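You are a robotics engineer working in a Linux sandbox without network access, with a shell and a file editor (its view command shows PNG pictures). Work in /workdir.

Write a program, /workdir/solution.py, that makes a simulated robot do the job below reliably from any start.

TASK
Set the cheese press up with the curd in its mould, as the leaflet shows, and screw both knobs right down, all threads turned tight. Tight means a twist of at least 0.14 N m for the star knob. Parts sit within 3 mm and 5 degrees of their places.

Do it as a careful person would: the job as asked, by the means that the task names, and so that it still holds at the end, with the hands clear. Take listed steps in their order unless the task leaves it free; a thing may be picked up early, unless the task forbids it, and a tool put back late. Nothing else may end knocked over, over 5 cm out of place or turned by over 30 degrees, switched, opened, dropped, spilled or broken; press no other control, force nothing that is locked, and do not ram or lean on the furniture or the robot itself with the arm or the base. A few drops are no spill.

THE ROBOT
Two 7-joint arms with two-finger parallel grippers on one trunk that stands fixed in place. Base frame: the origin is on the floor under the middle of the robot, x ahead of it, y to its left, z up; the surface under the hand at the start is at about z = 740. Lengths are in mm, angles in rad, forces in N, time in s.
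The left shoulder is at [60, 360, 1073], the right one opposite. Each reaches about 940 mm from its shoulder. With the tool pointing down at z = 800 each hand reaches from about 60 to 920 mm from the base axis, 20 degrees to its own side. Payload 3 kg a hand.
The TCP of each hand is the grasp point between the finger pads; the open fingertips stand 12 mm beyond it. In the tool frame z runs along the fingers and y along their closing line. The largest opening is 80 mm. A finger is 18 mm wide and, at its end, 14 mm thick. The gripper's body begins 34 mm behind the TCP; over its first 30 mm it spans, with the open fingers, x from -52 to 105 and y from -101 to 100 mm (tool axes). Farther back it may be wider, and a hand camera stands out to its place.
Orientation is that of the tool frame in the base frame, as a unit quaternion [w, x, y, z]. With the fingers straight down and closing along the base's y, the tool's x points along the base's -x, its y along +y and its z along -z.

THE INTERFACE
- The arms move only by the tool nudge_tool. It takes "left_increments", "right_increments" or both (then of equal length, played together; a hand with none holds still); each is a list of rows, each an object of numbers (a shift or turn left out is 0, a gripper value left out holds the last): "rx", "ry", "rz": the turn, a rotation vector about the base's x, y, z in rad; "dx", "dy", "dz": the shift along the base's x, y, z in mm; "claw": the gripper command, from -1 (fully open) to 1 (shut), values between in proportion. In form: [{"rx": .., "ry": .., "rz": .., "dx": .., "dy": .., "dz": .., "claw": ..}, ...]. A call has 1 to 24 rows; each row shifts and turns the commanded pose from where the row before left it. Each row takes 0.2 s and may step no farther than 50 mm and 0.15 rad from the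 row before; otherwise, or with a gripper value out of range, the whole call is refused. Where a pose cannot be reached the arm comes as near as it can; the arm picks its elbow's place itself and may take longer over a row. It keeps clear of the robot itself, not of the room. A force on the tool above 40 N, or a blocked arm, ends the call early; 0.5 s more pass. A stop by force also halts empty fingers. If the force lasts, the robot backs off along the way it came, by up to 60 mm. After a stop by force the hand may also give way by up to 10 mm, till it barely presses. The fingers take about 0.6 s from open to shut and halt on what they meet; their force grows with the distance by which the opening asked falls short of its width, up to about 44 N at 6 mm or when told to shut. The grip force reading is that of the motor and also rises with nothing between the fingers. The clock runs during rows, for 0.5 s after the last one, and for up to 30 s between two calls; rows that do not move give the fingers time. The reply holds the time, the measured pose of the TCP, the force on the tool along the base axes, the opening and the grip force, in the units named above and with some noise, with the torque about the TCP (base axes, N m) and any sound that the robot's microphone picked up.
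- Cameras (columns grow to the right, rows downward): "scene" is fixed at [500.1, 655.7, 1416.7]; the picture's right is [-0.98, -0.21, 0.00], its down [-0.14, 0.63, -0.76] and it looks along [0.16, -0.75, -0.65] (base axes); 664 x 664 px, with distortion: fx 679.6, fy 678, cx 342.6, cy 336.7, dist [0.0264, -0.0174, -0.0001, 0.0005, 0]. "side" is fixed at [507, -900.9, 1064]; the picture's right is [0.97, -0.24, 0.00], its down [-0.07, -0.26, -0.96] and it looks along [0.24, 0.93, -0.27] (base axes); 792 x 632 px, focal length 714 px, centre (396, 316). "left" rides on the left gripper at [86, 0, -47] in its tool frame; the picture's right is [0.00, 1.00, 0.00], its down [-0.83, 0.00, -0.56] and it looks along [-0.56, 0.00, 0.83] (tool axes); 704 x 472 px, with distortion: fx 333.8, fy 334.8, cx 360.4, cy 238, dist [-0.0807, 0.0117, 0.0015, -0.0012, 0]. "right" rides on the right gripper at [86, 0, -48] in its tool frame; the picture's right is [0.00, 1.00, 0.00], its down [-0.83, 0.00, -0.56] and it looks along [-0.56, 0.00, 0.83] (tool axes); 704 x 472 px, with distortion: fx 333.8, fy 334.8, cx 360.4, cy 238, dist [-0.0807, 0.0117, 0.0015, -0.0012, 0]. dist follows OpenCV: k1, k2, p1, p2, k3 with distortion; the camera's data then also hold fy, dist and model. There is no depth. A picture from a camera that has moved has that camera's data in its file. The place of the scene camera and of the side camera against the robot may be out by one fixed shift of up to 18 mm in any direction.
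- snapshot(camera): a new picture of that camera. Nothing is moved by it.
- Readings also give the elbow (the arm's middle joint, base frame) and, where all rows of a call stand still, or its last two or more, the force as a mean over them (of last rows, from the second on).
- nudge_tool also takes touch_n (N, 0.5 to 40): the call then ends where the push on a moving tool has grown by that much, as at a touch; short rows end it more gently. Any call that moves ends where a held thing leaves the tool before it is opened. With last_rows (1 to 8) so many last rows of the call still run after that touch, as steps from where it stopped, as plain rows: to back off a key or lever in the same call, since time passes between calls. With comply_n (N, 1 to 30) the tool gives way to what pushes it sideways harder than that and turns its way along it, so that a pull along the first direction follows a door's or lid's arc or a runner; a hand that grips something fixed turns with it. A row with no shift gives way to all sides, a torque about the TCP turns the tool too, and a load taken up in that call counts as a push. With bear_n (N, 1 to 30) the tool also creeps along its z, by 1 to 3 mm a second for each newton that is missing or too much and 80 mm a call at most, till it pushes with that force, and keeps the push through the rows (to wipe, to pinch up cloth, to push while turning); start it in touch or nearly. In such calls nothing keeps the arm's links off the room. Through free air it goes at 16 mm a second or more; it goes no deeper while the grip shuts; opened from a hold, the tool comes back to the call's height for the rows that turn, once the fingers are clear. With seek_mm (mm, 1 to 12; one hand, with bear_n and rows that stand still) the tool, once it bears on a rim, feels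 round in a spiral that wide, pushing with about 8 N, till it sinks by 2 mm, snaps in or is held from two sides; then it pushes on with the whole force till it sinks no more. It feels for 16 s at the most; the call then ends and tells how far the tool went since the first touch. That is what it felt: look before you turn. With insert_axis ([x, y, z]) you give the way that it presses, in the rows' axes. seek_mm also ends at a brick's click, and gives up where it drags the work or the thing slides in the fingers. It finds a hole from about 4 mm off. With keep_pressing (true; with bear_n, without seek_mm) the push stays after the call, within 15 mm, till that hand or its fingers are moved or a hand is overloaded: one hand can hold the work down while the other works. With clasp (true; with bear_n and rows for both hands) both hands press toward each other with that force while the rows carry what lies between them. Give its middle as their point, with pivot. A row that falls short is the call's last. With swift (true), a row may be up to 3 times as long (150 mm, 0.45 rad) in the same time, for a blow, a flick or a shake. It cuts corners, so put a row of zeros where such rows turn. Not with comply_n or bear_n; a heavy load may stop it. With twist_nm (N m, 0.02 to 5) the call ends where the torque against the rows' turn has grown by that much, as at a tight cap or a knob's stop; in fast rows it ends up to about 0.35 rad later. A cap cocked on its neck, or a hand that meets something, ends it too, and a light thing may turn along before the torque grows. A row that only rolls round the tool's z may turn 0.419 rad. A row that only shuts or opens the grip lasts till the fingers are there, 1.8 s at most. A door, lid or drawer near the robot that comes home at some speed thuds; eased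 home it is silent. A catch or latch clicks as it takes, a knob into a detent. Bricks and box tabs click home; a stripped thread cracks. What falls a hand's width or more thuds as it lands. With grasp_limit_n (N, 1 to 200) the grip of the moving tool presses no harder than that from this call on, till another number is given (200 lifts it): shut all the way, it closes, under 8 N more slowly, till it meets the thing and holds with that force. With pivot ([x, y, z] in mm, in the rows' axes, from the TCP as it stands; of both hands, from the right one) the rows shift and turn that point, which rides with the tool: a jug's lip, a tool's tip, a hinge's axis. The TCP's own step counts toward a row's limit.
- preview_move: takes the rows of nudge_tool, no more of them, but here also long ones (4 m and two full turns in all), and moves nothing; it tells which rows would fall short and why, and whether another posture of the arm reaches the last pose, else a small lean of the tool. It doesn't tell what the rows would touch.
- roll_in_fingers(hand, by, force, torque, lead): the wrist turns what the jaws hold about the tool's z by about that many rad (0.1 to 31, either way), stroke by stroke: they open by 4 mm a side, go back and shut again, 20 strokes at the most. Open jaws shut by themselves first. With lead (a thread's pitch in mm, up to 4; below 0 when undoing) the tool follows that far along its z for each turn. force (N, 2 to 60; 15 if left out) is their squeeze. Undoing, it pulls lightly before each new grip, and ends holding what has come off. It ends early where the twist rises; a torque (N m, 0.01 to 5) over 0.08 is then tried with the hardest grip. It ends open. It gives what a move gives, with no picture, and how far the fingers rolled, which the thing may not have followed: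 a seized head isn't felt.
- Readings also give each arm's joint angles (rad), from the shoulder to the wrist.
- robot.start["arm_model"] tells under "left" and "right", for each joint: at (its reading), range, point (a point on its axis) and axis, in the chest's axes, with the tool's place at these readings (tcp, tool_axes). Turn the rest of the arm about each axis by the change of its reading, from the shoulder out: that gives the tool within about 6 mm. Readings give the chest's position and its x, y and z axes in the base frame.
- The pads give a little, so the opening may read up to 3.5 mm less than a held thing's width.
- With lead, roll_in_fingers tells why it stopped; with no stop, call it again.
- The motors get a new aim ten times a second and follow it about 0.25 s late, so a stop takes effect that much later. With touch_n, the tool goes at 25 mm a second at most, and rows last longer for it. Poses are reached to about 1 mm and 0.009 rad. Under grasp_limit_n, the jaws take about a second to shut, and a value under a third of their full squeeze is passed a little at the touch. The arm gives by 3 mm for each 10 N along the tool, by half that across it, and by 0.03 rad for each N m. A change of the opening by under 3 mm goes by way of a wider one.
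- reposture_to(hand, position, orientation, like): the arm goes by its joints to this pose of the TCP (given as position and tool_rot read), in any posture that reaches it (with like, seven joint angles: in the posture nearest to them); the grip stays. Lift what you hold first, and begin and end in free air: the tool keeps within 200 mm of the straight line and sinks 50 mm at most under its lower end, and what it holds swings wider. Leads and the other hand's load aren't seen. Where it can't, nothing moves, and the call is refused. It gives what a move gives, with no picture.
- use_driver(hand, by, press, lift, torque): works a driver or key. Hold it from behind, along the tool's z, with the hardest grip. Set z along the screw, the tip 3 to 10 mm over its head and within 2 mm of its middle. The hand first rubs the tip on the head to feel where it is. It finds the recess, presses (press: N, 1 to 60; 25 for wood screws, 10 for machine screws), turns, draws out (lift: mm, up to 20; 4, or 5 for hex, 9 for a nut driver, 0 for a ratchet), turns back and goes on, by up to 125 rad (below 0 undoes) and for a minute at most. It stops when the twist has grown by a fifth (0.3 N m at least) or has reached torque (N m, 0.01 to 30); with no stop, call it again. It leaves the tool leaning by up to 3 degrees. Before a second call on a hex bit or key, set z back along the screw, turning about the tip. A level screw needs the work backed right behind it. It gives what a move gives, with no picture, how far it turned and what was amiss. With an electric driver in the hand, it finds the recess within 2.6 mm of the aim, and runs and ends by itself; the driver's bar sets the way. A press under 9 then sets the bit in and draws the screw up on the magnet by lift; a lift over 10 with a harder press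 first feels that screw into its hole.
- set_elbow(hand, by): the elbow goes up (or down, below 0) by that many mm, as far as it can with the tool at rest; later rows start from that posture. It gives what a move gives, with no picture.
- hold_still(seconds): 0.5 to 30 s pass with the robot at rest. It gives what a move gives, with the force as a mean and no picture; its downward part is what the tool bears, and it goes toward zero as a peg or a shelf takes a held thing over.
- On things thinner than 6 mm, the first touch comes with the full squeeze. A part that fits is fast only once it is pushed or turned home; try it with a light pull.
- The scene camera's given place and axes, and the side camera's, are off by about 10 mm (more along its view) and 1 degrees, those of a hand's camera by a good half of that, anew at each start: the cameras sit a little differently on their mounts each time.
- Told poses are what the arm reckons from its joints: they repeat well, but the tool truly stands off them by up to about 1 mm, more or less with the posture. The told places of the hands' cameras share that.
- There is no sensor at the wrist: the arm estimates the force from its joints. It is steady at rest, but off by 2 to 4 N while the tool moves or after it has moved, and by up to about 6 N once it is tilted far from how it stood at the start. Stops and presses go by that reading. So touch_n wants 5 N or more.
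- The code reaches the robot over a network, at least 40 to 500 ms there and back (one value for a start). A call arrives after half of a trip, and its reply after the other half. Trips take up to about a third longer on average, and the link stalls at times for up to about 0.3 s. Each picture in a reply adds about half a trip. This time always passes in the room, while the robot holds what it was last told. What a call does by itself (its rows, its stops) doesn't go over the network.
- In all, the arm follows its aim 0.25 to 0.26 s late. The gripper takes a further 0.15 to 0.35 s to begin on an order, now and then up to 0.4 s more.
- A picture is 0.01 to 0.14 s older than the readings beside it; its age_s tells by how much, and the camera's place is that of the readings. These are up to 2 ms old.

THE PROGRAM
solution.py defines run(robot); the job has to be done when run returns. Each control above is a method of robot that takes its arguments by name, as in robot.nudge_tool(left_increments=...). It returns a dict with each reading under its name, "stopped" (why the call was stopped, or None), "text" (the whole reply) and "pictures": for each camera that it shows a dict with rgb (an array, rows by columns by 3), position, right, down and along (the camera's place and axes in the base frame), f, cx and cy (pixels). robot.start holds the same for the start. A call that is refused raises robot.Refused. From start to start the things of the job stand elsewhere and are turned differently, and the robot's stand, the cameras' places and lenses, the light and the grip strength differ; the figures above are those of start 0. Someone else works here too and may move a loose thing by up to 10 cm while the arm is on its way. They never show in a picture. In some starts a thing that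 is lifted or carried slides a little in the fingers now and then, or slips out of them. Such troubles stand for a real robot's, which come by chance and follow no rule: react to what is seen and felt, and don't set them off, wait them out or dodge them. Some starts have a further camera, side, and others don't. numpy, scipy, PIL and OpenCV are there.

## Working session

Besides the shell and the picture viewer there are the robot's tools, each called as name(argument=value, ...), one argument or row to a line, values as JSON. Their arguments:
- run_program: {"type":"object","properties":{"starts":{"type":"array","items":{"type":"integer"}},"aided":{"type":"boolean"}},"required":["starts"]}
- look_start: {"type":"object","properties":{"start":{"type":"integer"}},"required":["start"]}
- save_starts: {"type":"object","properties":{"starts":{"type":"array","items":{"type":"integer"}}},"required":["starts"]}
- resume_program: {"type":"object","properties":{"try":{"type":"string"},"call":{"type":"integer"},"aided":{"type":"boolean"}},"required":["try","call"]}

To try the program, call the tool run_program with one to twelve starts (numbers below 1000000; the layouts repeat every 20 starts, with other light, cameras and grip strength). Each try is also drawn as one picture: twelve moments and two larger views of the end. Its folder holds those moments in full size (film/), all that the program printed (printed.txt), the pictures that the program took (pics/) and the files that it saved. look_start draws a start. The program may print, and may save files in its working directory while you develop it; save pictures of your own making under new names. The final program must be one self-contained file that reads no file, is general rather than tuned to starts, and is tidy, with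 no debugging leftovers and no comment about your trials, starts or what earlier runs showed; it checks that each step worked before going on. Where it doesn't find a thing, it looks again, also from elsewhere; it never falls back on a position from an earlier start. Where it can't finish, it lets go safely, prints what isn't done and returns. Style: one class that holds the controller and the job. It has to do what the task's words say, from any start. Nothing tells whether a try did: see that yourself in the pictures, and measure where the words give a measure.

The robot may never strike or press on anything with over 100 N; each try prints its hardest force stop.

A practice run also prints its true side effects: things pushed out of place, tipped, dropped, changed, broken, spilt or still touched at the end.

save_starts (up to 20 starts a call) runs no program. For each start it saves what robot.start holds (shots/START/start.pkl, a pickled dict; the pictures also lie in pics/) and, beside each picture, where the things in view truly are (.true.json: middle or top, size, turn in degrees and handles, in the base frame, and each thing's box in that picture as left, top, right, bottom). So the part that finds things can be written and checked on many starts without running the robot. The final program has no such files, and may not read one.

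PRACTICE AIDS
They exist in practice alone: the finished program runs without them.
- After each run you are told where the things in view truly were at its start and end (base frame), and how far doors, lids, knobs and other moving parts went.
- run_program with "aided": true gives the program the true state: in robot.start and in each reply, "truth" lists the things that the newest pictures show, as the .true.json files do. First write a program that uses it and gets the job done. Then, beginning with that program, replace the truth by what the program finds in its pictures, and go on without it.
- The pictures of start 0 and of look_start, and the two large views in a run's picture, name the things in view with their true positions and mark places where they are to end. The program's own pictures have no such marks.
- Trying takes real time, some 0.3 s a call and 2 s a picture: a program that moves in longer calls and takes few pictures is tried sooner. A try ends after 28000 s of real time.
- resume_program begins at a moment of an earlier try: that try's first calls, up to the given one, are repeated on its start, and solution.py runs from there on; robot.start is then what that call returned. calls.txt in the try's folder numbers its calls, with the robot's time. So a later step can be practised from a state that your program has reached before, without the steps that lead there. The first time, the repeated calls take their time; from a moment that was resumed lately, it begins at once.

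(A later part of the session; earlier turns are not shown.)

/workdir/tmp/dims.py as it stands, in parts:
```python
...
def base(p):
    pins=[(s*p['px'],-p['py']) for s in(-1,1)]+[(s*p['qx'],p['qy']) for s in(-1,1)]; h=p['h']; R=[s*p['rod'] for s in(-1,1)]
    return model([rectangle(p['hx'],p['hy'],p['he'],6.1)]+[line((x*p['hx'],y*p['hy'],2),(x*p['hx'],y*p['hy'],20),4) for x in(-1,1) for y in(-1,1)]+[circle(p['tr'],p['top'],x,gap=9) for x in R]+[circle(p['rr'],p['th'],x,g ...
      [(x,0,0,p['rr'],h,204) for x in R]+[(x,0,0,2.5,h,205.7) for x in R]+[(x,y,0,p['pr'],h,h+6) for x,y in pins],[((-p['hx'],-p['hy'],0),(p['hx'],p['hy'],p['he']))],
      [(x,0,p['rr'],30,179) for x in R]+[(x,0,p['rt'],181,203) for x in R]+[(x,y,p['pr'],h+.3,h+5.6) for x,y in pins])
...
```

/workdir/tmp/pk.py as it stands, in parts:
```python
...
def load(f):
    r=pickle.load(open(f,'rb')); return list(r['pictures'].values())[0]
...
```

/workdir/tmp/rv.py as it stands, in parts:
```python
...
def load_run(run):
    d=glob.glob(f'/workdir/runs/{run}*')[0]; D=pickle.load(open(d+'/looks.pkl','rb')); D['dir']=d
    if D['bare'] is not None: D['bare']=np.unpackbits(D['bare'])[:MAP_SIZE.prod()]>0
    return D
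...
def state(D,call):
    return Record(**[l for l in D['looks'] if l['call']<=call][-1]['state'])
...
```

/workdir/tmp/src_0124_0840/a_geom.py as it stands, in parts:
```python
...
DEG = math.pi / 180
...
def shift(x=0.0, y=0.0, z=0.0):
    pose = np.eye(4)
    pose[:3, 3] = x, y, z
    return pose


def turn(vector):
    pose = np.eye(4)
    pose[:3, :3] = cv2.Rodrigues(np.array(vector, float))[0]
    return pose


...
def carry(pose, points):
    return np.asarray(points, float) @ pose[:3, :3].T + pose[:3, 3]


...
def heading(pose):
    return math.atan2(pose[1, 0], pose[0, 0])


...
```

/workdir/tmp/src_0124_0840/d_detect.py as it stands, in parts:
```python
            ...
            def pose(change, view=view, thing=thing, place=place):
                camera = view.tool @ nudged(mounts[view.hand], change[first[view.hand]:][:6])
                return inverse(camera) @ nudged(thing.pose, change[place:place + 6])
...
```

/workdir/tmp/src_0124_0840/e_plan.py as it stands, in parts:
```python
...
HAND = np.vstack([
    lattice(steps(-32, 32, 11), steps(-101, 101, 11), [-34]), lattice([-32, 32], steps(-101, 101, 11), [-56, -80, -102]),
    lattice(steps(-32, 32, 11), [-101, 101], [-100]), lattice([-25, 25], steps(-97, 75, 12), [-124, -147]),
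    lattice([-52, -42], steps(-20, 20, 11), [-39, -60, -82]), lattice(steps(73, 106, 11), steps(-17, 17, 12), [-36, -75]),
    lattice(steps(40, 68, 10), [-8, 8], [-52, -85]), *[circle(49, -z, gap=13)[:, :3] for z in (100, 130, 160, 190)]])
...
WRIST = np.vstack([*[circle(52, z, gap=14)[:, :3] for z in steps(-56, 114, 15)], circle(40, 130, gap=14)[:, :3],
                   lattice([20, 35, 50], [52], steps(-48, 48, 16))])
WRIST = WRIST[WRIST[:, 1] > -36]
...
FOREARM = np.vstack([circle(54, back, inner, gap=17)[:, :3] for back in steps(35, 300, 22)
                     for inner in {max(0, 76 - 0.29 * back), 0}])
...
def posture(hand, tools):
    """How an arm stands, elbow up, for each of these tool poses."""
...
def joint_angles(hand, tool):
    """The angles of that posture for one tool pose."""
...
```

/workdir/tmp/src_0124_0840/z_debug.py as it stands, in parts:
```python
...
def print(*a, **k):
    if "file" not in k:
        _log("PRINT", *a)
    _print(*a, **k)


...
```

```bash
cd /workdir && export OMP_NUM_THREADS=1 && sed -n 25,62p runs/023_start209/log.txt | cut -c1-220; cat tmp/simA.txt; echo; cat tmp/simB.txt
```

```text
[37]     leaflet [919.5 -21.5 742.7] h-3.5 t57.6 0.73 0.54
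[37]     tray [889.5 317.6 746.7] h-167.1 t7.0 0.69 0.59
[37]     mould [796.7 187.5 747.6] h0.0 t0.2 0.70 0.73
[37]     curd [674.8 326.7 748.4] h0.0 t0.2 0.61 0.54
[37]     follower [571.4 133.6 740.8] h0.0 t0.3 0.73 0.68
[37]     pusher [792.  107.2 744.4] h-0.0 t15.2 0.74 0.30
[37]     oak bar [ 830.7 -206.6  747.6] h-89.6 t0.1 0.78 0.55
[37]     spring [ 750.6 -324.6  746.8] h0.0 t0.2 0.75 0.47
[37]     spring [ 881.9 -181.5  739.1] h0.0 t0.1 0.72 0.38
[37]     red bar [ 784.6 -315.7  747.6] h-90.0 t0.3 0.83 0.48
[37]     collar [ 818.4 -473.2  739.3] h0.0 t0.1 0.75 0.25
[37]     collar [ 564.5 -292.7  740.1] h0.0 t0.1 0.73 0.24
[37]     knob [ 633.6 -302.5  747.6] h20.5 t0.1 0.72 0.37
[37]     knob [ 603.8 -375.2  740.3] h-31.4 t1.4 0.69 0.32
[37]     left [ 2.09 -1.92  6.34][ 0.5  0.3 -0. ]
[37]     right [ 3.22 -0.14 -5.03][-0.3 -0.   0.1]
[37] == ('tray', 0) held=False t=55.0 cpu=40
[37]   gather
[37]     plan_clearing spring right [ 690.  -380.   747.7] h0.0 t0.0
[44]     settle spring n1 [ 881.6 -181.6  740.4] h-0.0 t0.1 0.83 0.39
[44]     fit_standing spring n1 0.83 [ 0. -0.  0.][-0.  0. -0.]
[47]     settle spring n2 [ 881.7 -181.7  740.6] h-0.0 t0.2 0.81 0.35
[47]     fit_standing spring n1 0.78 [ 0. -0. -0.][-0.  0. -0.]
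[48]   short right [ 5.4  -3.04 11.59][ 0.1 -1.  -0.2] goal [ 880.9  -181.46  769.81] stretch [685.12] roll [-2.1] q [0.117, 1.211, 0.129, 1.066, -0.927, 0.375, -2.046]
[48] PRINT Setback: the right hand did not get through: it fell short
[48] == ('tray', 0) held=False t=109.0 cpu=42
[48]   gather
[48]     plan_clearing spring right [ 690.  -380.   747.7] h0.0 t0.0
[49]   short right [ -5.9    2.6  -11.81][-0.3  1.   0.4] goal [ 886.3  -184.5   921.71] stretch [662.45] roll [-2.27] q [0.058, 0.929, 0.23, 1.264, -0.859, 0.496, -2.155]
[54]     settle spring n1 [ 881.5 -181.6  740.4] h-0.0 t0.0 0.80 0.35
[54]     fit_standing spring n1 0.80 [ 0. -0. -0.][0. 0. 0.]
[57]     settle spring n2 [ 881.6 -181.6  740.2] h-0.0 t0.1 0.79 0.34
[57]     fit_standing spring n1 0.77 [ 0.  0. -0.][-0.  0. -0.]
[58]   short right [ 5.6  -2.71 12.2 ][ 0.7 -1.2 -0.5] goal [ 880.7  -181.39  768.1 ] stretch [685.34] roll [-2.1] q [0.12, 1.213, 0.119, 1.07, -0.92, 0.36, -2.033]
[58] PRINT Setback: the right hand did not get through: it fell short
[58] == ('tray', 0) held=False t=127.0 cpu=43
[58]   gather
[58]     plan_clearing None
0 OK 10s tra:L6@770,260 mou:L6@730,220
1 OK 12s spr:R12 TOW>[653.  12.]-179
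2 OK 14s DRAG[ -60. -130.] DRAG[-90. -30.]
3 OK 12s tra:L11@630,-80 mou:L4@630,-140 cur:L6@630,-120 oak:R10
4 OK 17s tra:L9@750,280 TOW>[656.   7.]22 pus:R13@790,-220
5 OK 5s 
6 OK 16s mou:L10@570,200 cur:L6@570,-80 TOW>[645. -83.]-136 pus:R10@690,120
7 OK 10s oak:R9@610,0 red:R6@610,-20
8 OK 16s TOW>[606.   8.]48 tra:L6@770,320 oak:R11
9 OK 11s tra:L12@570,-140 pus:L6@650,140 spr:R12
10 OK 9s tra:L10@730,340
11 OK 14s spr:R4@670,-420 tra:L9@610,-20 mou:L7@670,-120 cur:L7@570,60
12 OK 9s tra:L10@790,280
13 OK 5s 
14 OK 74s pus:L0@570,360 TOW>[712. 169.]-117 TOW>[757. 136.]-142 TOW>[753. 233.]179 DRAG[-50. -50.] oak:R8@690,80
15 OK 37s kno:R2@670,-200 TOW>[648.  13.]-22 spr:L12@730,280
16 OK 8s tra:L11 mou:L6@570,-80
17 OK 17s col:R2@730,-460 tra:L10 mou:L9@570,160 TOW>[646. -51.]-42 pus:L13@670,140
18 OK 13s tra:L10@790,180 DRAG[-110. -120.] spr:R11
19 OK 12s tra:L12 DRAG[-60. -50.]

0 OK 10s tra:L6@770,260 mou:L7@790,240
1 OK 12s spr:R12 TOW>[653.  12.]-179
2 OK 14s DRAG[ -60. -130.] DRAG[-90. -30.]
3 OK 12s tra:L11@630,-80 mou:L4@630,-140 cur:L6@630,-120 oak:R10
4 OK 34s tra:L10@770,280 TOW>[643. -22.]-28 TOW>[671.  49.]4 pus:R11@690,-140
5 OK 5s 
6 OK 16s mou:L10@570,200 cur:L6@570,-80 TOW>[645. -83.]-136 pus:R12@690,120
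7 OK 10s oak:R9@610,0 red:R6@610,-20
8 OK 17s TOW>[606.   8.]48 tra:L6@770,320 oak:R11
9 OK 19s TOW>[708.  -8.]-83 tra:L13@570,-120 pus:L9@670,220
10 OK 9s tra:L10@730,340
11 OK 14s spr:R4@670,-420 tra:L9@610,-20 mou:L7@670,-120 cur:L7@570,60
12 OK 9s tra:L9@790,280
13 OK 6s 
14 OK 74s pus:L0@570,360 TOW>[712. 169.]-117 TOW>[769. 130.]-147 TOW>[773. 227.]174 DRAG[-50. -50.] oak:R8@690,60 kno:R5@570,-60
15 OK 53s kno:R2@670,-200 TOW>[650.  49.]15 TOW>[624.  -5.]-8 spr:L9@710,260
16 OK 7s tra:L11 mou:L6@570,-80
17 OK 23s col:R3@730,-460 tra:L10 mou:L9@570,160 TOW>[701. -67.]-113 pus:L15@610,60 TOW>[746. -52.]-95
18 OK 13s tra:L10@790,180 DRAG[-110. -120.] spr:R11
19 OK 12s tra:L12 DRAG[-60. -50.]
```

```bash
cd /workdir && export OMP_NUM_THREADS=1 && cat > tmp/c209.py <<'E'
from rv import *
from scipy.spatial import cKDTree
D=load_run('023_start209'); S=state(D,47)
st=pickle.load(open('shots/9/start.pkl','rb')); M=st['arm_model']['right']
print(type(M), M.keys() if hasattr(M,'keys') else len(M))
J=M['joints'] if 'joints' in M else M
print(J)
print(S.base.pose[:3,3],heading(S.base.pose)/DEG,carry(S.base.pose,[(80,0,205.5),(-80,0,205.5)]))
E
python3 tmp/c209.py
```

```text
<class 'dict'> dict_keys(['at', 'range', 'point', 'axis', 'slides', 'tcp', 'tool_axes'])
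{'at': [0.08587, -0.20316, 0.08273, 2.32373, 0.01937, 1.02084, 0.15673], 'range': [[-2.86234, 2.86234], [-1.72788, 1.72788], [-2.86234, 2.86234], [0.10472, 3.03687], [-2.86234, 2.86234], [-0.57596, 3.12414], [-3.64774, 2.07694]], 'point': [[60.0, -360.0, 0.0], [60.0, -360.0, 0.0], [-3.5, -365.5, 309.5], [76.1, -351.8, 326.1], [441.8, -292.4, 195.6], [441.8, -292.4, 195.6], [528.7, -278.6, 88.6]], 'axis': [[0.0, 0.0, 1.0], [-0.0858, 0.9963, 0.0], [-0.2011, -0.0173, 0.9794], [-0.1661, 0.986, -0.0167], [0.842, 0.133, -0.5229], [-0.1562, 0.9877, -0.0002], [-0.0002, -0.0002, -1.0]], 'slides': [False, False, False, False, False, False, False], 'tcp': [528.6, -278.7, -11.4], 'tool_axes': [[-1.0, -0.0001, 0.0002], [-0.0001, 1.0, -0.0002], [-0.0002, -0.0002, -1.0]]}
[695.439 -60.452 740.983] -73.54164193067957 [[ 718.729 -137.428  946.318]
 [ 673.398   16.016  946.646]]
```

```bash
cd /workdir && export OMP_NUM_THREADS=1 && cat > tmp/c209.py <<'E'
from rv import *
from scipy.spatial import cKDTree
D=load_run('023_start209'); S=state(D,47)
st=pickle.load(open('shots/9/start.pkl','rb')); M=st['arm_model']['right']
def fk(q):
    T=shift(0,0,1073); out=[]
    for p,a,d in zip(M['point'],M['axis'],np.subtract(q,M['at'])):
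        T=T@shift(*p)@turn(np.array(a)/np.linalg.norm(a)*d)@shift(*-np.array(p)); out.append((carry(T,p),T[:3,:3]@a))
    tool=shift(*M['tcp']); tool[:3,:3]=np.array(M['tool_axes']).T
    return out,T@tool
rod=carry(S.base.pose,(80,0,205.5))
for q in ([0.117, 1.211, 0.129, 1.066, -0.927, 0.375, -2.046],[0.12, 1.213, 0.119, 1.07, -0.92, 0.36, -2.033]):
    J,tool=fk(q); print(tool[:3,3],'wrist',J[5][0],'j5 axis',J[4][1].round(2),'j6 axis',J[5][1].round(2))
    w=J[5][0]; fa=J[4][1]; h6=J[5][1]; z=tool[:3,2]; ahead=np.cross(z,h6); ahead*=np.sign(ahead@(J[6][0]-w))
    inner=h6*np.sign(h6[1])
    print(' true: wrist frame',np.round([(rod-w)@ahead,(rod-w)@z,(rod-w)@inner],1),' forearm frame',np.round([(rod-w)@inner,(rod-w)@np.cross(fa,inner),-(rod-w)@fa],1),'tool',carry(inverse(tool),rod).round(1))
    arm=posture('right',tool[None]); w=arm.wrist[0]
    print(' model: wrist',w,np.round([(rod-w)@arm.ahead[0],(rod-w)@z,(rod-w)@arm.inner[0]],1),np.round([(rod-w)@arm.inner[0],(rod-w)@np.cross(arm.forearm[0],arm.inner[0]),-(rod-w)@arm.forearm[0]],1),np.round(joint_angles('right',tool),2))
    print(' dist', cKDTree(WRIST).query([(rod-w)@arm.ahead[0],(rod-w)@z,(rod-w)@arm.inner[0]])[0], cKDTree(FOREARM).query([(rod-w)@arm.inner[0],(rod-w)@np.cross(arm.forearm[0],arm.inner[0]),-(rod-w)@arm.forearm[0]])[0], cKDTree(HAND).query(carry(inverse(tool),rod))[0])
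E
python3 tmp/c209.py
```

```text
[ 887.207 -183.473  782.606] wrist [ 719.2   -233.471  923.602] j5 axis [ 0.74  0.2  -0.64] j6 axis [-0.62  0.58 -0.53]
 true: wrist frame [ 83.9 -28.4  43.6]  forearm frame [43.6 88.5 -4.3] tool [ -40.6  -16.1 -235.4]
 model: wrist [ 716.228 -230.373  921.023] [ 81.3 -28.4  43.2] [43.2 86.1  1.1] [ 0.2   1.2   0.    1.08 -0.76  0.33 -2.1 ]
 dist 34.38167270602446 49.95665708288406 45.69138308873055
[ 886.551 -184.034  780.088] wrist [ 718.37  -235.21   920.452] j5 axis [ 0.74  0.19 -0.65] j6 axis [-0.62  0.58 -0.53]
 true: wrist frame [ 86.8 -30.   42.4]  forearm frame [42.4 91.8 -2.5] tool [ -38.5  -17.7 -237. ]
 model: wrist [ 715.731 -232.466  918.174] [ 84.5 -30.   42.2] [42.2 89.7  2.7] [ 0.19  1.21  0.    1.08 -0.77  0.32 -2.08]
 dist 38.00893473851369 51.646976932675294 47.47957394143639
```

```bash
cd /workdir; sed -n 18,110p runs/026_start135/log.txt | cut -c1-250
```

```text
[37]     settle collar n8 [ 819.6 -108.   748.6] h0.0 t0.0 0.69 0.27
[37]     settle knob n8 [695.7 -74.2 740.1] h4.8 t0.4 0.71 0.37
[37]     settle knob n8 [ 609.9 -240.1  740.8] h7.4 t0.3 0.65 0.36
[37]     sure base [686.4  74.7 740.6] h6.7 t0.1 0.70 0.63 True
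[37]     base [686.4  75.3 740.7] h6.8 t0.0 0.70 0.63
[37]     square board [ 755.3 -205.7  739.9] h-0.2 t0.1 0.46 0.57
[37]     leaflet [920.3  64.1 742.9] h-0.5 t57.0 0.60 0.57
[37]     tray [811.6 386.1 748.3] h-91.5 t0.2 0.70 0.72
[37]     mould [839.4 233.2 747.5] h-0.0 t0.4 0.65 0.80
[37]     curd [677.6 416.8 747.8] h-0.0 t0.2 0.56 0.65
[37]     follower [599.9 225.9 744.8] h-0.1 t8.2 0.64 0.64
[37]     pusher [599.6 463.9 739.9] h0.0 t0.2 0.82 0.15
[37]     oak bar [ 688.3 -419.5  740.1] h20.7 t0.1 0.70 0.48
[37]     spring [ 783.4 -112.2  747.9] h-0.0 t0.1 0.72 0.46
[37]     spring [873.4  32.9 739.4] h-0.0 t0.1 0.67 0.38
[37]     red bar [ 845.5 -222.2  748.2] h5.6 t0.2 0.82 0.48
[37]     collar [ 819.4 -107.2  748.1] h0.0 t0.0 0.69 0.27
[37]     collar [ 585.8 -116.5  740.1] h-0.0 t0.0 0.67 0.28
[37]     knob [695.1 -73.9 740. ] h4.8 t0.4 0.71 0.37
[37]     knob [ 610.  -239.7  740.7] h7.7 t0.5 0.65 0.36
[37]     left [-5.87 -0.69  0.51][ 0.4  0.3 -1.1]
[37]     right [-7.24  0.12  4.91][ 0.  -0.1 -0.4]
[37] == ('tray', 0) held=False t=49.8 cpu=38
[37]   gather
[37]     plan_clearing None
[37]     plan_tow left 80.0 cost 0.1 [-47.69  46.21  -0.04][ 0. -0. 26.]
[37]   tow
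[46]     fit_standing base n1 0.74 [-0.21  0.05 -0.03][-0.   0.  -0.1]
[46]     fit_rod_tops 0.75 [-0.4   0.32  0.31][-0. -0.  0.]
[46]     fit_rod_tops 0.75 [-0.63  0.24  0.26][-0. -0.  0.]
[48]     shut w 7.4 g 40.3
[52]   short left [-3.4 -0.5 -8.2][-0.6  0.7 -0. ] goal [709.  165.5 996.4] stretch [581.33] roll [0.39] q [0.25, 0.41, 0.059, 1.747, -0.082, 0.89, 0.405]
[54]     fit_standing base n1 0.28 [ 0.07 -0.49 -0.62][ 0.   0.  -0.6]
[54]     fit_standing base n1 0.39 [ 9.01 -3.85  0.08][0.  0.  3.4]
[54] == ('tray', 0) held=False t=109.1 cpu=63
[54]   gather
[54]     plan_clearing None
[54]     plan_tow None
[54]     plan_clearing follower left [ 670.  -160.   747.7] h0.0 t0.0
[60]     settle follower n1 [595.3 220.3 740. ] h-0.1 t2.3 0.22 0.04
[60] PRINT Setback: the follower is not where it was
[60] == ('tray', 0) held=False t=142.3 cpu=89
[60]   gather
[60]     plan_clearing None
[60]     plan_tow left -80.0 cost 0.0 [ 3.21 27.83  0.  ][  0.   0. -10.]
[60]   tow
[66]     fit_standing base n1 0.39 [-0.02  0.84  1.02][-0.  -0.   0.4]
[66]     fit_standing base n1 0.42 [5.31 4.65 1.39][-0.  -0.   0.3]
[66]     fit_rod_tops 0.44 [ 0.17  0.16 -0.24][ 0. -0. -0.]
[66]     fit_rod_tops 0.46 [ 0.27  0.63 -0.32][ 0. -0. -0.]
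[68]     shut w 7.4 g 40.2
[71]   short left [ 1.3  3.4 -2.5][-1.6  1.   0.5] goal [577.8 108.3 989.5] stretch [502.11] roll [-0.12] q [0.232, 0.178, 0.222, 2.073, -0.054, 0.892, -0.117]
[73]     fit_standing base n1 0.41 [-0.93  3.29  1.34][ 0.1 -0.  -1.8]
[73]     fit_standing base n1 0.44 [0.03 0.22 0.74][ 0.1 -0.1 -0.1]
[73] == ('tray', 0) held=False t=178.7 cpu=107
[73]   gather
[73]     plan_clearing None
[73]     plan_tow left -80.0 cost 0.0 [19.86 88.76  0.  ][  0.    0.  -36.9]
[73]   tow
[79]     fit_standing base n1 0.43 [0.56 0.85 1.97][ 0. -0. -0.]
[79]     fit_standing base n1 0.46 [2.78 1.2  0.6 ][ 0.1 -0.1 -0.2]
[79]     fit_rod_tops 0.28 [-0.12 -0.19 -0.26][ 0. -0.  0.]
[79]     fit_rod_tops 0.27 [ 0.18  0.5  -0.09][ 0.  0. -0.]
[81]     shut w 7.4 g 39.2
[85]   short left [ 1.3 -1.3 -3.8][-0.3  0.4  0. ] goal [591.4 255.8 993.4] stretch [470.16] roll [-0.54] q [0.058, 0.084, 0.14, 2.187, -0.023, 0.871, -0.536]
[87]     fit_standing base n1 0.31 [ 0.62 -0.54  0.18][0.  0.  0.4]
[87]     fit_standing base n1 0.58 [-5.21 -2.86  2.3 ][-0.  -0.  -8.6]
[87] == ('tray', 0) held=False t=209.9 cpu=115
[87]     plan_move tray left cost 8.1 lean -0 open 17 spot [670.  60. 740.] h-120.0 t0.0
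[93]     fit_standing tray n1 0.17 [-0.12  0.04  0.03][-0.1 -0.1  0.3]
[93]     settle tray n1 [812.4 386.2 739.8] h-76.8 t0.1 0.17 0.41
[93] PRINT Setback: the tray is not where it was
[93] == ('tray', 0) held=False t=222.0 cpu=118
[93]   search tray
[110]     fit_standing tray n4 0.77 [-0.01  0.    0.01][-0.   0.  -0.3]
[110]     settle tray n4 [846.2 412.1 748. ] h-87.6 t0.2 0.77 0.76
[110]     fit_standing tray n4 0.28 [ 0.11  0.03 -0.09][ 0.1 -0.1  0.1]
[110]     settle tray n4 [844.6 389.2 739.4] h-107.0 t0.2 0.28 0.61
[110]     sure tray [846.2 412.1 748. ] h-87.6 t0.2 0.77 0.76 True
[110]     sure tray [844.6 389.2 739.4] h-107.0 t0.2 0.28 0.61 False
[110]     detect_anyhow tray n4 [846.2 412.1 748. ] h-87.6 t0.2 0.77 0.76; [844.6 389.2 739.4] h-107.0 t0.2 0.28 0.61
[118]     fit_standing tray n2 0.76 [-0.  0.  0.][ 0.  -0.   0.1]
[118]     settle tray n2 [845.9 412.4 748.8] h-87.6 t0.3 0.76 0.75
[118]     fit_standing tray n2 0.76 [0. 0. 0.][0.  0.  0.1]
[118]     settle tray n2 [845.9 412.4 748.8] h-87.6 t0.3 0.76 0.75
[118]     fit_standing tray n2 0.22 [ 0.18 -0.19  0.49][-0.1  0.2 -0.1]
[118]     settle tray n2 [822.3 420.4 741.1] h-130.9 t0.3 0.22 0.59
[118]     fit_standing tray n2 0.18 [ 0.14 -0.07 -0.12][ 0.1 -0.1 -0.2]
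[118]     settle tray n2 [824.8 405.6 740.1] h-169.4 t0.2 0.18 0.62
[118]     fit_standing tray n2 0.22 [-0.01  0.18 -0.01][ 0.   0.  -0.1]
[118]     settle tray n2 [846.9 390.9 739.8] h-109.6 t0.1 0.22 0.69
[118]     fit_standing tray n2 0.20 [0.1  0.   0.02][-0.   0.2  0. ]
[118]     settle tray n2 [845.  391.6 739.5] h-111.5 t0.2 0.20 0.69
```

```bash
cd /workdir && sed -n 1,18p runs/026_start135/log.txt | cut -c1-200; cat src/d_detect.py | sed -n 1,250p
```

```text
[0] == ('tray', 0) held=False t=0.0 cpu=0
[37]     settle base n8 [686.4  74.7 740.6] h6.7 t0.1 0.70 0.63
[37]     settle square board n8 [ 755.3 -205.7  739.9] h-0.2 t0.1 0.46 0.57
[37]     settle leaflet n8 [920.3  64.1 742.9] h-0.5 t57.0 0.60 0.57
[37]     fit_standing tray n4 0.70 [-0.   -0.01  0.01][-0. -0. -0.]
[37]     settle tray n8 [812.3 385.3 748.1] h-91.7 t0.1 0.70 0.72
[37]     settle mould n8 [839.7 232.1 747.6] h-0.0 t0.5 0.65 0.80
[37]     settle curd n8 [678.4 416.6 747.2] h-0.0 t0.2 0.56 0.65
[37]     settle follower n8 [600.6 225.4 744.7] h-0.1 t8.1 0.64 0.64
[37]     settle pusher n8 [ 612.9 -496.4  740.1] h-0.0 t0.1 0.21 0.76
[37]     settle pusher n8 [ 612.9 -496.4  740.1] h-0.0 t0.1 0.21 0.76
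[37]     settle pusher n8 [599.9 463.7 740.8] h0.0 t0.2 0.82 0.15
[37]     settle oak bar n8 [ 688.1 -419.6  740.4] h20.7 t0.2 0.70 0.48
[37]     settle spring n8 [ 783.7 -113.   748.4] h-0.0 t0.1 0.72 0.46
[37]     settle spring n8 [873.7  31.5 739.4] h-0.0 t0.1 0.67 0.38
[37]     settle red bar n8 [ 845.7 -223.1  748.6] h5.5 t0.2 0.82 0.48
[37]     settle collar n8 [ 586.2 -116.7  740. ] h0.0 t0.0 0.67 0.28
[37]     settle collar n8 [ 819.6 -108.   748.6] h0.0 t0.0 0.69 0.27


# ---------------------------------------------------------------- finding things on the table

TABLE, BOARD = 740.0, 7.7
AREA = (520.0, 1040.0, -700.0, 660.0)
CELL = 1.6
PARTS = {"tray": 1, "mould": 1, "curd": 1, "follower": 1, "pusher": 1, "oak bar": 1, "spring": 2, "red bar": 1,
         "collar": 2, "knob": 2}
GROUNDS = ("base", "square board", "peg board")
BARS = ("oak bar", "red bar")
FLAT = ("tray", *BARS)
ROUND = ("mould", "curd", "follower", "pusher", "spring", "collar")
FAINT = ("base", "mould", "curd", "pusher", "spring")
EITHER_WAY_UP = ("mould", "curd", "pusher", "spring", "collar")

# Against the bare table: log brightness, log red over green, log green over blue; then how far brightness strays.
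COLOURS = {
    "base": (-0.29, -0.29, -0.40, 0.35), "tray": (0.15, -0.25, -0.34, 0.7), "mould": (0.45, -0.21, -0.33, 0.4),
    "curd": (0.41, -0.17, -0.11, 0.25), "follower": (0.07, -0.63, -0.68, 0.4), "pusher": (-0.03, 0.05, 0.01, 0.3),
    "oak bar": (-0.2, 0.06, 0.04, 0.3), "spring": (-0.25, -0.63, 0.0, 0.5), "red bar": (-0.35, 0.62, -0.27, 0.4),
    "collar": (-0.2, 0.01, 0.62, 0.6), "knob": (-0.65, -0.26, -0.38, 0.45), "square board": (0.19, -0.11, -0.12, 0.25),
    "peg board": (0.19, -0.11, -0.12, 0.25), "leaflet": (0.35, -0.21, -0.33, 0.4), "table": (0.0, 0.0, 0.0, 0.35),
}


def stance(kind, pose):
    """The pose, shifted so that the part's middle is over the origin and its lowest point is level with it."""
    shape = SHAPES[kind]
    return shift(*-carry(pose, shape.height / 2 * Z)[:2], -carry(pose, shape.skin)[:, 2].min()) @ pose


def rest(level, turns=1, span=math.pi, pose=shift(), basin=0):
    """A way to lie: with its clearest outline at that level, and tried at so many headings.
    A part comes to lie so if it is let go tipped by less than the basin, in degrees, from that pose."""
    return Record(level=level, pose=pose, basin=basin * DEG, tip=angle_between(pose[:3, 2], Z),
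                  headings=(np.arange(turns) - turns // 2) * span / turns)


def fallen(kind, tip, level, turns, span=math.pi, basin=8):
    return rest(level, turns, span, stance(kind, turn(tip * DEG * (X if kind in BARS else Y))), basin)


# The first way is the right one; parts that have slipped from the fingers may lie in the others.
RESTS = {
    "base": [rest(22, 60)], "tray": [rest(16, 24, 2 * math.pi, basin=55)],
    "oak bar": [rest(18, 60, basin=40), fallen("oak bar", 90, 40, 60)],
    "red bar": [rest(12, 60, basin=40), fallen("red bar", 90, 24, 60)],
    "mould": [rest(64, basin=32), fallen("mould", 90, 38, 18)],
    "curd": [rest(46, basin=32), fallen("curd", 90, 32, 18)],
    "follower": [rest(7, basin=72), fallen("follower", 137, 22, 24, 2 * math.pi)],
    "pusher": [rest(35, basin=32), fallen("pusher", 90, 25, 18)],
    "spring": [rest(28, basin=20), fallen("spring", 90, 9, 15)],
    "collar": [rest(9, basin=45), fallen("collar", 90, 13, 12)],
    "knob": [rest(18, 4, math.pi / 3, basin=28), fallen("knob", 45, 16, 18, 2 * math.pi, 15),
             fallen("knob", 90, 28, 18, 2 * math.pi, 16), fallen("knob", 180, 11, 4, math.pi / 3)],
    "square board": [rest(8, 30, math.pi / 2)], "peg board": [rest(8, 60)],
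    "leaflet": [rest(2, 21, 0.5, shift(z=2) @ turn(-57 * DEG * Y))],
}


def log_colour(image):
    logs = np.log(np.maximum(cv2.transform(image, np.linalg.inv(OPPONENT)), 0) + 6)
    return cv2.transform(logs, np.array([[1 / 3, 1 / 3, 1 / 3], [1, -1, 0], [0, 1, -1]]))


def likeness(colour, kind):
    """From 0 to 1, how much these colours, taken against the table's, are those of the kind."""
    *mean, stray = COLOURS[kind]
    spread = 0.055 + 0.16 * math.hypot(*mean[1:])
    return np.exp(-0.5 * (((colour - np.float32(mean)) / np.float32([stray, spread, spread])) ** 2).sum(-1))


def fingers_in(view):
    """The fingers and their pose in the camera's frame."""
    return fingers(view.opening), inverse(view.camera) @ view.tool


def beside_fingers(view):
    """A mask of the pixels that the fingers leave free."""
    mask = np.ones(view.image.shape[:2], np.uint8)
    shape, pose = fingers_in(view)
    for low, high in shape.boxes:
        corners = project(view, carry(pose, list(itertools.product(*zip(low - 1.5, high + 1.5)))))
        cv2.fillConvexPoly(mask, cv2.convexHull(corners.astype(np.int32)), 0)
    return mask


def from_above(view, height):
    """The picture redrawn on a level plane, with the weight that each cell of it deserves."""
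    x, y = np.meshgrid(*[np.arange(low + 1.5 * CELL, high, 4 * CELL) for low, high in (AREA[:2], AREA[2:])])
    points = carry(inverse(view.camera), np.stack([x, y, height + 0 * x], -1))
    weight = (points[..., 2] > 0.5 * np.abs(points[..., :2]).max(-1)) * (300 / np.linalg.norm(points, axis=-1)) ** 4
    pixels, weight = (cv2.resize(a.astype(np.float32), None, fx=4, fy=4) for a in (project(view, points), weight))
    free = cv2.remap(beside_fingers(view), pixels, None, cv2.INTER_NEAREST)
    return sample(view, pixels), np.minimum(weight, 2) * cv2.erode(free, np.ones((3, 3), np.uint8))


def table_colour(views):
    """The colour of the bare table in these pictures: the middle one of their wood colours."""
    colours = np.vstack([log_colour(image)[weight > 0.2] for image, weight in (from_above(view, TABLE) for view in views)])
    return np.median(colours[(colours[:, 1] > 0.12) & (colours[:, 2] > 0.15)], 0)


def plan_view(views, kind, height):
    """What the views agree on in a level plane: the direction of its edges, and where it has the kind's colour."""
    edges, colour, total = 0.0, 0.0, 0.02
    for view in views:
        image, weight = from_above(view, height)
        dx, dy = (cv2.Sobel(image, cv2.CV_32F, k, 1 - k) / (8 * (image[..., :1] + 30)) for k in (1, 0))
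        xx, yy, xy = (dx * dx).sum(-1), (dy * dy).sum(-1), (dx * dy).sum(-1)
        edges = edges + np.stack([xx - yy, 2 * xy]) * weight / (xx + yy + 0.03 ** 2)
        colour = colour + likeness(log_colour(image) - view.table, kind) * weight
        total = total + weight
    return Record(edges=edges / total, colour=colour / total)


def stencil(points, values, half):
    grid = np.zeros((2 * half + 1, 2 * half + 1), np.float32)
    cells = np.clip(np.rint(points[:, :2] / CELL).astype(int) + half, 0, 2 * half)
    np.add.at(grid, (cells[:, 1], cells[:, 0]), values / len(points))
    return grid


def guesses(kind, way, views, ground, count):
    """The poses at which the outline and the colour of a shape that lies that way best meet the plan view."""
    shape, pose, plan = SHAPES[kind], way.pose, plan_view(views, kind, ground + way.level)
    eye = carry(inverse(pose), 1e4 * Z)
    edges = edges_from(shape, eye)
    edges = edges[~hidden(shape, edges[:, :3], eye)]
    points, tangents, face = carry(pose, edges[:, :3]), edges[:, 3:] @ pose[:3, :3].T, carry(pose, shape.skin[::3])
    near = (np.abs(points[:, 2] - way.level) < 7) & (np.abs(tangents[:, 2]) < 0.9)
    points, tangents, face = points[near], tangents[near], face[np.abs(face[:, 2] - way.level - 19) < 21]
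    reach, scores = np.linalg.norm(np.vstack([points, face])[:, :2], axis=1).max(), []
    half, plain = int(reach / CELL) + 7, kind in PARTS and way.tip > 0  # A plain outline must also stand out.

    def meeting(image, weights):
        return cv2.filter2D(image, -1, weights, borderType=cv2.BORDER_CONSTANT)

    for angle in way.headings:
        border, inside = carry(turn(angle * Z), points), stencil(carry(turn(angle * Z), face), 1.0, half)
        double = 2 * (np.arctan2(tangents[:, 0], -tangents[:, 1]) + angle)
        outline = sum(meeting(channel, stencil(border, values, half) - plain * values.mean() * inside)
                      for channel, values in zip(plan.edges, (np.cos(double), np.sin(double))))
        filling = meeting(plan.colour, inside - 0.7 * plain * stencil(circle(reach + 8, 0), 1.0, half))
        scores.append(np.maximum(outline, 0) * np.maximum(filling, 0))
    best, found = np.max(scores, 0), []
    for _ in range(count):
        row, column = np.unravel_index(best.argmax(), best.shape)
        angle = way.headings[np.argmax([score[row, column] for score in scores])]
        place = shift(AREA[0] + CELL * column, AREA[2] + CELL * row, ground)
        found.append((float(best[row, column]), place @ turn(angle * Z) @ pose))
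        cv2.circle(best, (int(column), int(row)), int(min(shape.radius, 25) / CELL) + 2, 0, -1)
    return found


def thing_sight(view, shape, pose, others=(), first=0):
    """A shape in a view, behind the fingers and other things; six parameters from the first on move it."""
    back = inverse(view.camera)
    blockers = [fingers_in(view)] + [(SHAPES[other.kind], back @ other.pose) for other in others]
    return Record(view=view, shape=shape, blockers=blockers, depends=range(first, first + 6),
                  pose=lambda change: back @ nudged(pose, change[first:first + 6]))


def showing(views, kind, pose):
    """The views that show this thing best."""
    def distance(view):
        middle = carry(inverse(view.camera) @ pose, SHAPES[kind].height / 2 * Z)
        inside = middle[2] > 20 and in_picture(view, project(view, middle), -SHAPES[kind].radius / 2)
        return np.linalg.norm(middle) if inside else math.inf
    ranked = sorted(views, key=distance)
    return [view for view in ranked[:5] if distance(view) < min(650, 1.7 * distance(ranked[0]) + 150)]


def colour_share(sights, kind):
    """How much the visible surface of the sighted thing has the colour of its kind."""
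    shares = []
    for sight in sights:
        pose, shape = sight.pose(np.zeros(6)), sight.shape
        skin = shape.skin[::len(shape.skin) // 300]
        points = carry(pose, skin[~hidden(shape, skin, inverse(pose)[:3, 3])])
        pixels = project(sight.view, points)
        keep = in_picture(sight.view, pixels) & (points[:, 2] > 20)
        for other, where in sight.blockers:
            keep &= ~hidden(other, carry(inverse(where), points), inverse(where)[:3, 3], 0.4)
        if keep.any():
            shares.append(likeness(log_colour(sample(sight.view, pixels[None, keep]))[0] - sight.view.table, kind))
    return float(np.concatenate(shares).mean()) if shares else 0.0


def ground_under(points, others):
    """The height of the table, a board or the base's plate at these points."""
    heights = np.full(len(points), TABLE)
    for other in others:
        if other.kind in GROUNDS:
            (_, high), = SHAPES[other.kind].boxes
            inside = (np.abs(carry(inverse(other.pose), points)[:, :2]) < high[:2]).all(1)
            heights[inside] = np.maximum(heights[inside], TABLE + high[2])
    return heights


def resting(kind, way, pose, others, sway):
    """How a thing that lies that way, with its outline about where the pose has it, rests on the ground.
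    Over an edge it tips as if its weight were shifted by sway."""
    seen = carry(pose @ inverse(way.pose), way.level * Z)
    level = turn(heading(pose @ inverse(way.pose)) * Z)
    skin = carry(level @ way.pose, SHAPES[kind].skin[::3])
    skin, lean = skin[skin[:, 2] < skin[:, 2].min() + 8], np.eye(4)
    lowest, slope = skin[:, 2].min(), 0 if way.tip else 0.55
    for _ in range(2):
        foot = seen - way.level * lean[:3, 2]
        needed = ground_under(skin + foot, others) - skin[:, 2] + lowest
        plane = linprog([1, *sway], -np.c_[np.ones(len(skin)), skin[:, :2]], -needed,
                        bounds=[(None, None), (-slope, slope), (-slope, slope)]).x
        lean = turn_between(Z, [-plane[1], -plane[2], 1])
    return shift(*(seen - way.level * lean[:3, 2])[:2], plane[0]) @ lean @ level @ way.pose


def way_of(kind, pose):
    return min(RESTS[kind], key=lambda way: abs(way.pose[2, 2] - pose[2, 2]))


def leans(way, pose):
    return (pose @ inverse(way.pose))[2, 2] < 0.9995


def tray_heading(views, pose):
    """The tray's pose, turned about its axis to where its spout and its pins show best."""
    turned = [pose @ turn(angle * DEG * Z) for angle in range(-27, 28, 3)]
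    fits = [fit([thing_sight(view, TRAY_MARKS, one) for view in views], [0.3, 0.3, 0.2, 0, 0, 0.03]) for one in turned]
    best = np.argmax([share for _, share in fits])
    return turned[best] @ turn(fits[best][0][5] * Z)


def settle(kind, pose, views, others=(), slack=3.0):
    """Fits a thing to the views: resting on the ground or, where that shows clearly better, leaning freely."""
    shape, views, way, seeds = SHAPES[kind], showing(views, kind, pose), way_of(kind, pose), []
    for x, y in ((0, 0), (2, 2), (-2, 2), (-2, -2), (2, -2)) if kind in PARTS else ():
        seed = resting(kind, way, shift(-x, -y) @ pose, others, (3 * x, 3 * y))
        if all(np.abs(difference(seed, other)[2:] * (0.5, 30, 30, 0)).max() > 1 for other in seeds):
            seeds.append(seed)
    if not seeds or pose[2, 3] > seeds[0][2, 3] + 10 or leans(way, pose):
        seeds.append(pose)
    if kind == "knob" and 0 < way.tip < 3:  # On its rim it rolls like a wheel.
        seeds = [seed @ turn(angle * DEG * Z) for seed in seeds[::max(1, len(seeds) - 1)] for angle in (0, 30, 15, 45)]
    spin = 0.0 if kind in ROUND and pose[2, 2] > 0.7 else min(0.15, 2 * slack / shape.radius)
    blockers, tried = [other for other in others if other.kind == "base" or other.pose[2, 3] > TABLE + DECK], []

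    def attempt(seed, rise, lean, tries, handicap):
        sights = [thing_sight(view, shape, seed, blockers) for view in views]
```

```bash
cd /workdir && cat src/d_detect.py | sed -n 250,440p; grep -n "def board_model" -A12 src/b_models.py
```

```text
        sights = [thing_sight(view, shape, seed, blockers) for view in views]
        change, share = fit_widely(sights, np.array([slack, slack, rise, lean, lean, spin]), tries, 0.62)
        share *= abs(angle_between(nudged(seed, change)[:3, 2], Z) - way.tip) < max(way.basin + 0.1, 0.4)
        tried.append((share - handicap, share, nudged(seed, change)))

    for seed in seeds:
        attempt(seed, *((1.2, 0.03) if leans(way, seed) and kind in PARTS else (0.7, 0.003)), 2, 0.01 * min(len(tried), 3))
    if kind in PARTS and not way.tip and 0.3 < max(entry[1] for entry in tried) < 0.6:
        attempt(max(tried, key=lambda entry: entry[0])[2], 4, min(0.15, 9 / shape.radius), 3, 0.1)
    _, share, pose = max(tried, key=lambda entry: entry[0])
    if kind == "tray":
        pose, share = fit_standing(views, kind, tray_heading(views, pose), blockers, [1, 1, 0.5, 0.005, 0.005, 0.01], 1)
    colour = colour_share([thing_sight(view, shape, pose, blockers) for view in views], kind)
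    return Record(kind=kind, pose=pose, share=share, colour=colour, score=share * math.sqrt(colour))


def sure(thing):
    return thing.share > 0.42 and thing.colour > (0.03 if thing.share > 0.6 else 0.1)


def overlap(thing, other):
    """Whether two things would stand in the same place."""
    middle = carry(inverse(other.pose) @ thing.pose, SHAPES[thing.kind].height / 2 * Z)
    if other.kind == "leaflet":
        return abs(middle[1]) < SHAPES["leaflet"].radius and middle[2] < 14
    if other.kind in BARS and middle[2] > SHAPES[other.kind].height + 2.5:
        return False
    reach = np.clip(max(SHAPES[thing.kind].radius, SHAPES[other.kind].radius), 14, 20)
    return np.linalg.norm(middle - SHAPES[other.kind].height / 2 * Z) < reach and (thing.kind in PARTS) == (other.kind in PARTS)


def distinct(things, others):
    """The things that stand neither where an earlier one does, nor where one of the others does."""
    kept = []
    for thing in things:
        if not any(overlap(thing, other) for other in [*kept, *others]):
            kept.append(thing)
    return kept


def touches(point, things):
    """Whether the point lies close to the surface of one of these things."""
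    return any(np.linalg.norm(SHAPES[thing.kind].skin[::3] - carry(inverse(thing.pose), point), axis=1).min() < 10
               for thing in things)


def detect(kind, views, count, others, way=0, grounds=(0, BOARD)):
    """So many of the likeliest things of a kind that lie that way in the views, best first, apart from the others."""
    found = []
    for ground in grounds if kind in PARTS else (0,):
        found += [guess for guess in guesses(kind, RESTS[kind][way], views, TABLE + ground, 8 if kind in PARTS else 1)
                  if ground < DECK or touches(np.r_[guess[1][:2, 3], TABLE + ground], others)]
    things = []
    for likelihood, pose in sorted(found, key=lambda guess: -guess[0]):
        clear = [thing for thing in things if thing.share > 0.55 and thing.colour > 0.15]
        if len(clear) >= count or len(things) >= 8 or likelihood < (0.02 if way else 0.04):
            break
        if not any(overlap(Record(kind=kind, pose=pose), other) for other in [*clear, *others]):
            things.append(settle(kind, pose, views, others))
    return distinct(sorted(things, key=lambda thing: -thing.score), others)[:count]


def propped(guess, views, others):
    """A flat part at about the place of a guess, with one side propped up on something."""
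    kind, views, level = guess.kind, showing(views, guess.kind, guess.pose), turn(heading(guess.pose) * Z)
    x, y, _ = carry(guess.pose, SHAPES[kind].height / 2 * Z)
    foot = shift(x, y, ground_under(np.array([[x, y, TABLE]]), others)[0])
    if kind == "tray":
        leans = [turn(tip * DEG * side[:3, 0]) for tip in (15, 30, 45) for side in FULL_CIRCLE[::4]]
    else:
        leans = [turn(tip * DEG * level[:3, 1]) for tip in range(-32, 33, 4)]

    def best(poses, spread):
        return max((fit_standing(views[:3], kind, pose, [], spread, 2, 0) for pose in poses), key=lambda entry: entry[1])[0]

    pose = best([foot @ stance(kind, lean @ level) for lean in leans], [5, 5, 4, 0.1, 0.1, 0.05])
    if kind == "tray":
        pose = best(pose @ FULL_CIRCLE[::2], [1.5, 1.5, 1.5, 0.02, 0.02, 0.1])
    return settle(kind, pose, views, others)


def detect_anyhow(kind, views, others):
    """The likeliest things of a kind, best first, whichever way they lie: on the table, a board or the press."""
    tops = [other.pose[2, 3] + SHAPES[other.kind].height - TABLE for other in others if other.kind in BARS]
    grounds = (0, BOARD, DECK, *[top for top in tops if top > 2 * DECK])
    found = [thing for way in range(len(RESTS[kind])) for thing in detect(kind, views, 2, others, way, grounds)]
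    for guess in list(found) if kind in FLAT else ():
        if all(thing.share < 0.58 for thing in found) and (thing := propped(guess, views, others)).share > 0.55:
            found.append(thing)
    return distinct(sorted(found, key=lambda thing: 0.02 * bool(way_of(kind, thing.pose).tip) - thing.share - sure(thing)), [])


def confirm(guess, views, others):
    """The thing that views from nearby show best at about the place of a guess."""
    found = [settle(guess.kind, guess.pose, views, others), *detect_anyhow(guess.kind, views, others)]
    return max((thing for thing in found if np.linalg.norm((thing.pose - guess.pose)[:2, 3]) < 60), key=lambda thing: thing.share)


def face_pins(base, views):
    """Turns the base round if its pins show better at the other side."""
    pins = model([circle(2.9, z, x, y, 1.0) for x, y in BASE_PINS for z in (DECK, DECK + 7)],
                 [(x, y, 0, 2.9, DECK, DECK + 8) for x, y in BASE_PINS])
    base.pose = max((base.pose, base.pose @ turn(math.pi * Z)), key=lambda pose: fit(
        [thing_sight(view, pins, pose) for view in showing(views, "base", pose)], [0.5, 0.5, 0.5, 0, 0, 0])[1])


def adjust(views, mounts, things):
    """Fits the cameras' mounts and the things' poses together to all views, and gives the mounts."""
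    first = {hand: 6 * k for k, hand in enumerate(mounts)}
    sights = [pad_sight(view, mounts[view.hand], first[view.hand]) for view in views]
    for place, thing in zip(itertools.count(6 * len(mounts), 6), things):
        for view in showing(views, thing.kind, thing.pose):
            def pose(change, view=view, thing=thing, place=place):
                camera = view.tool @ nudged(mounts[view.hand], change[first[view.hand]:][:6])
                return inverse(camera) @ nudged(thing.pose, change[place:place + 6])
            sights.append(Record(view=view, shape=SHAPES[thing.kind], blockers=[fingers_in(view)], pose=pose,
                                 depends=np.r_[first[view.hand] + np.arange(6), place + np.arange(6)]))
    spreads = [[1, 1, 1, 0.008, 0.008, 0.008]] * len(mounts)
    spreads += [[2, 2, 0.7, 0.002, 0.002, 0 if thing.kind in ROUND else 0.01] for thing in things]
    changes = fit(sights, np.ravel(spreads))[0].reshape(-1, 6)
    for thing, change in zip(things, changes[len(mounts):]):
        thing.pose = nudged(thing.pose, change)
    return {hand: nudged(mounts[hand], change) for hand, change in zip(mounts, changes)}


def clasped(kind, grip):
    """A part's pose in the tool's frame as the shut pads square it: a frame between the pads, and the part in that."""
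    pads = carry(inverse(grip), 5 * Z)
    middle = np.array([pads[0] * (kind in BARS), 0, pads[2]])
    frame, axis = shift(*carry(grip, middle)), unit(grip[:3, 2] * (1, 0, 1))
    frame[:3, :3] = np.c_[np.cross(Y, axis), Y, axis]
    frame[1, 3] = math.copysign(50.5, frame[1, 3]) if kind == "tray" else 0
    spin = heading(inverse(frame) @ grip)
    if kind in BARS:
        spin = math.pi * round(spin / math.pi)
    return frame, turn(spin * Z) @ shift(*-middle)


def fit_held(view, kind, grip):
    """A held part's pose in the tool's frame and how well it shows there: as it was, unless it has clearly slid."""
    shape = COIL if kind == "spring" else SHAPES[kind]
    squash = np.diag([1, min(1, (view.opening - 0.5) / 54.2) if kind == "curd" else 1, 1, 1])
    spin = {"tray": 0.03, "knob": 0.1, "spring": 0.5}.get(kind, 0.0 if kind in ROUND else 0.006)
    spread = np.array([1.0, 0.4, 1.0, 0.03 if kind == "tray" else 0.008, 0.025, spin])

    def attempt(grip, wider, tries):
        frame, local = clasped(kind, grip)
        seen = inverse(view.camera) @ view.tool @ frame
        sight = Record(view=view, shape=shape, blockers=[fingers_in(view)], depends=range(6),
                       pose=lambda change: seen @ nudged(np.eye(4), change) @ squash @ local)
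        change, share = fit_widely([sight], spread * (wider, 1, wider, 1, wider, 1), tries, 1.0, 7 + 2 * wider)
        return frame @ nudged(np.eye(4), change) @ local, share

    def best(wider, tries):
        grips = [grip @ turn(k * math.pi / 3 * Z) for k in range(6 if kind == "spring" else 1)]
        found = max((attempt(one, wider, tries // len(grips) + 1) for one in grips), key=lambda entry: entry[1])
        if kind == "tray":
            found = inverse(view.tool) @ tray_heading([view], view.tool @ found[0]), found[1]
        return attempt(found[0], 1, 1) if kind == "tray" or wider > 1 else found

    steady, slid = best(1, 1), best(5, 30)
    upward = max(0, (view.tool @ (slid[0] - steady[0]))[2, 3])
    found, share = slid if slid[1] > steady[1] + 0.05 + 0.02 * upward else steady
    return found @ turn(-heading(inverse(grip) @ found) * (kind in ROUND) * Z), share


def fit_standing(views, kind, pose, others, spread, tries=3, enough=0.5):
    """A thing's pose near the given one, behind the others and what the hand held, and how well it shows there."""
    sights = [thing_sight(view, SHAPES[kind], pose, [*others, *view.load]) for view in views]
    change, share = fit_widely(sights, np.array(spread, float), tries, enough, 12 if tries > 1 else 0)
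    return nudged(pose, change), share


def in_sight(views, thing, others):
    """Whether enough of a thing's edges would show in these views to fit it."""
    sights = [thing_sight(view, SHAPES[thing.kind], thing.pose, [*others, *view.load]) for view in views]
    traced = linearise(sights, np.zeros(6), 5)
    return traced is not None and len(traced.places) >= 20


def fit_rod_tops(views, base, rods):
    """The base's pose, shifted so that the tops of these rods are just where the views show them."""
    sights = []
    for view, x in itertools.product(views, rods):
        sights.append(thing_sight(view, SHAPES["rod top"], base, view.load))
        sights[-1].pose = lambda change, pose=sights[-1].pose, x=x: pose(change) @ shift(x)
    change, share = fit(sights, [0.7, 0.7, 0.5, 0, 0, 0.003 * (len(rods) - 1)])
    return nudged(base, change), share
85:def board_model(half_x, half_y, pegs=()):
86-    """The pegs are too faint to tell which way round a board lies, so they count at both sides."""
87-    return model([rectangle(half_x, half_y, 7.7, 8.0)], [(k * x, k * y, 0, 3.6, 8, 20) for x, y in pegs for k in (-1, 1)],
88-                 [((-half_x, -half_y, 0), (half_x, half_y, 7.7))], height=8.0, radius=175.0)
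89-
90-
91-WIRE = 1.55
92-RODS, ROD_TOP, DECK = (-80.0, 80.0), 205.5, 22.5
93-BASE_PINS = [(-15, -55), (15, -55), (-39.7, 39.7), (39.7, 39.7)]
94-SPOUT = [line((x, -53, 10), (x, -72, 10)) for x in (-11, -8, 8, 11)] + [line((-10.5, -74, 3), (10.5, -74, 3))]
95-TRAY_TUBES = [(0, 0, 48.9, 52, 0, 17.1), (0, 0, 0, 52, 0, 3)] + [(x, y, 0, r, 0, z) for x, y in six_around(35.5)
96-                                                                 for r, z in ((2.7, 8), (1.4, 9.5))]
97-TRAY_MARKS = model(SPOUT + [circle(2.7, z, x, y, 1.5) for x, y in six_around(35.5) for z in (3, 8)], TRAY_TUBES,
```

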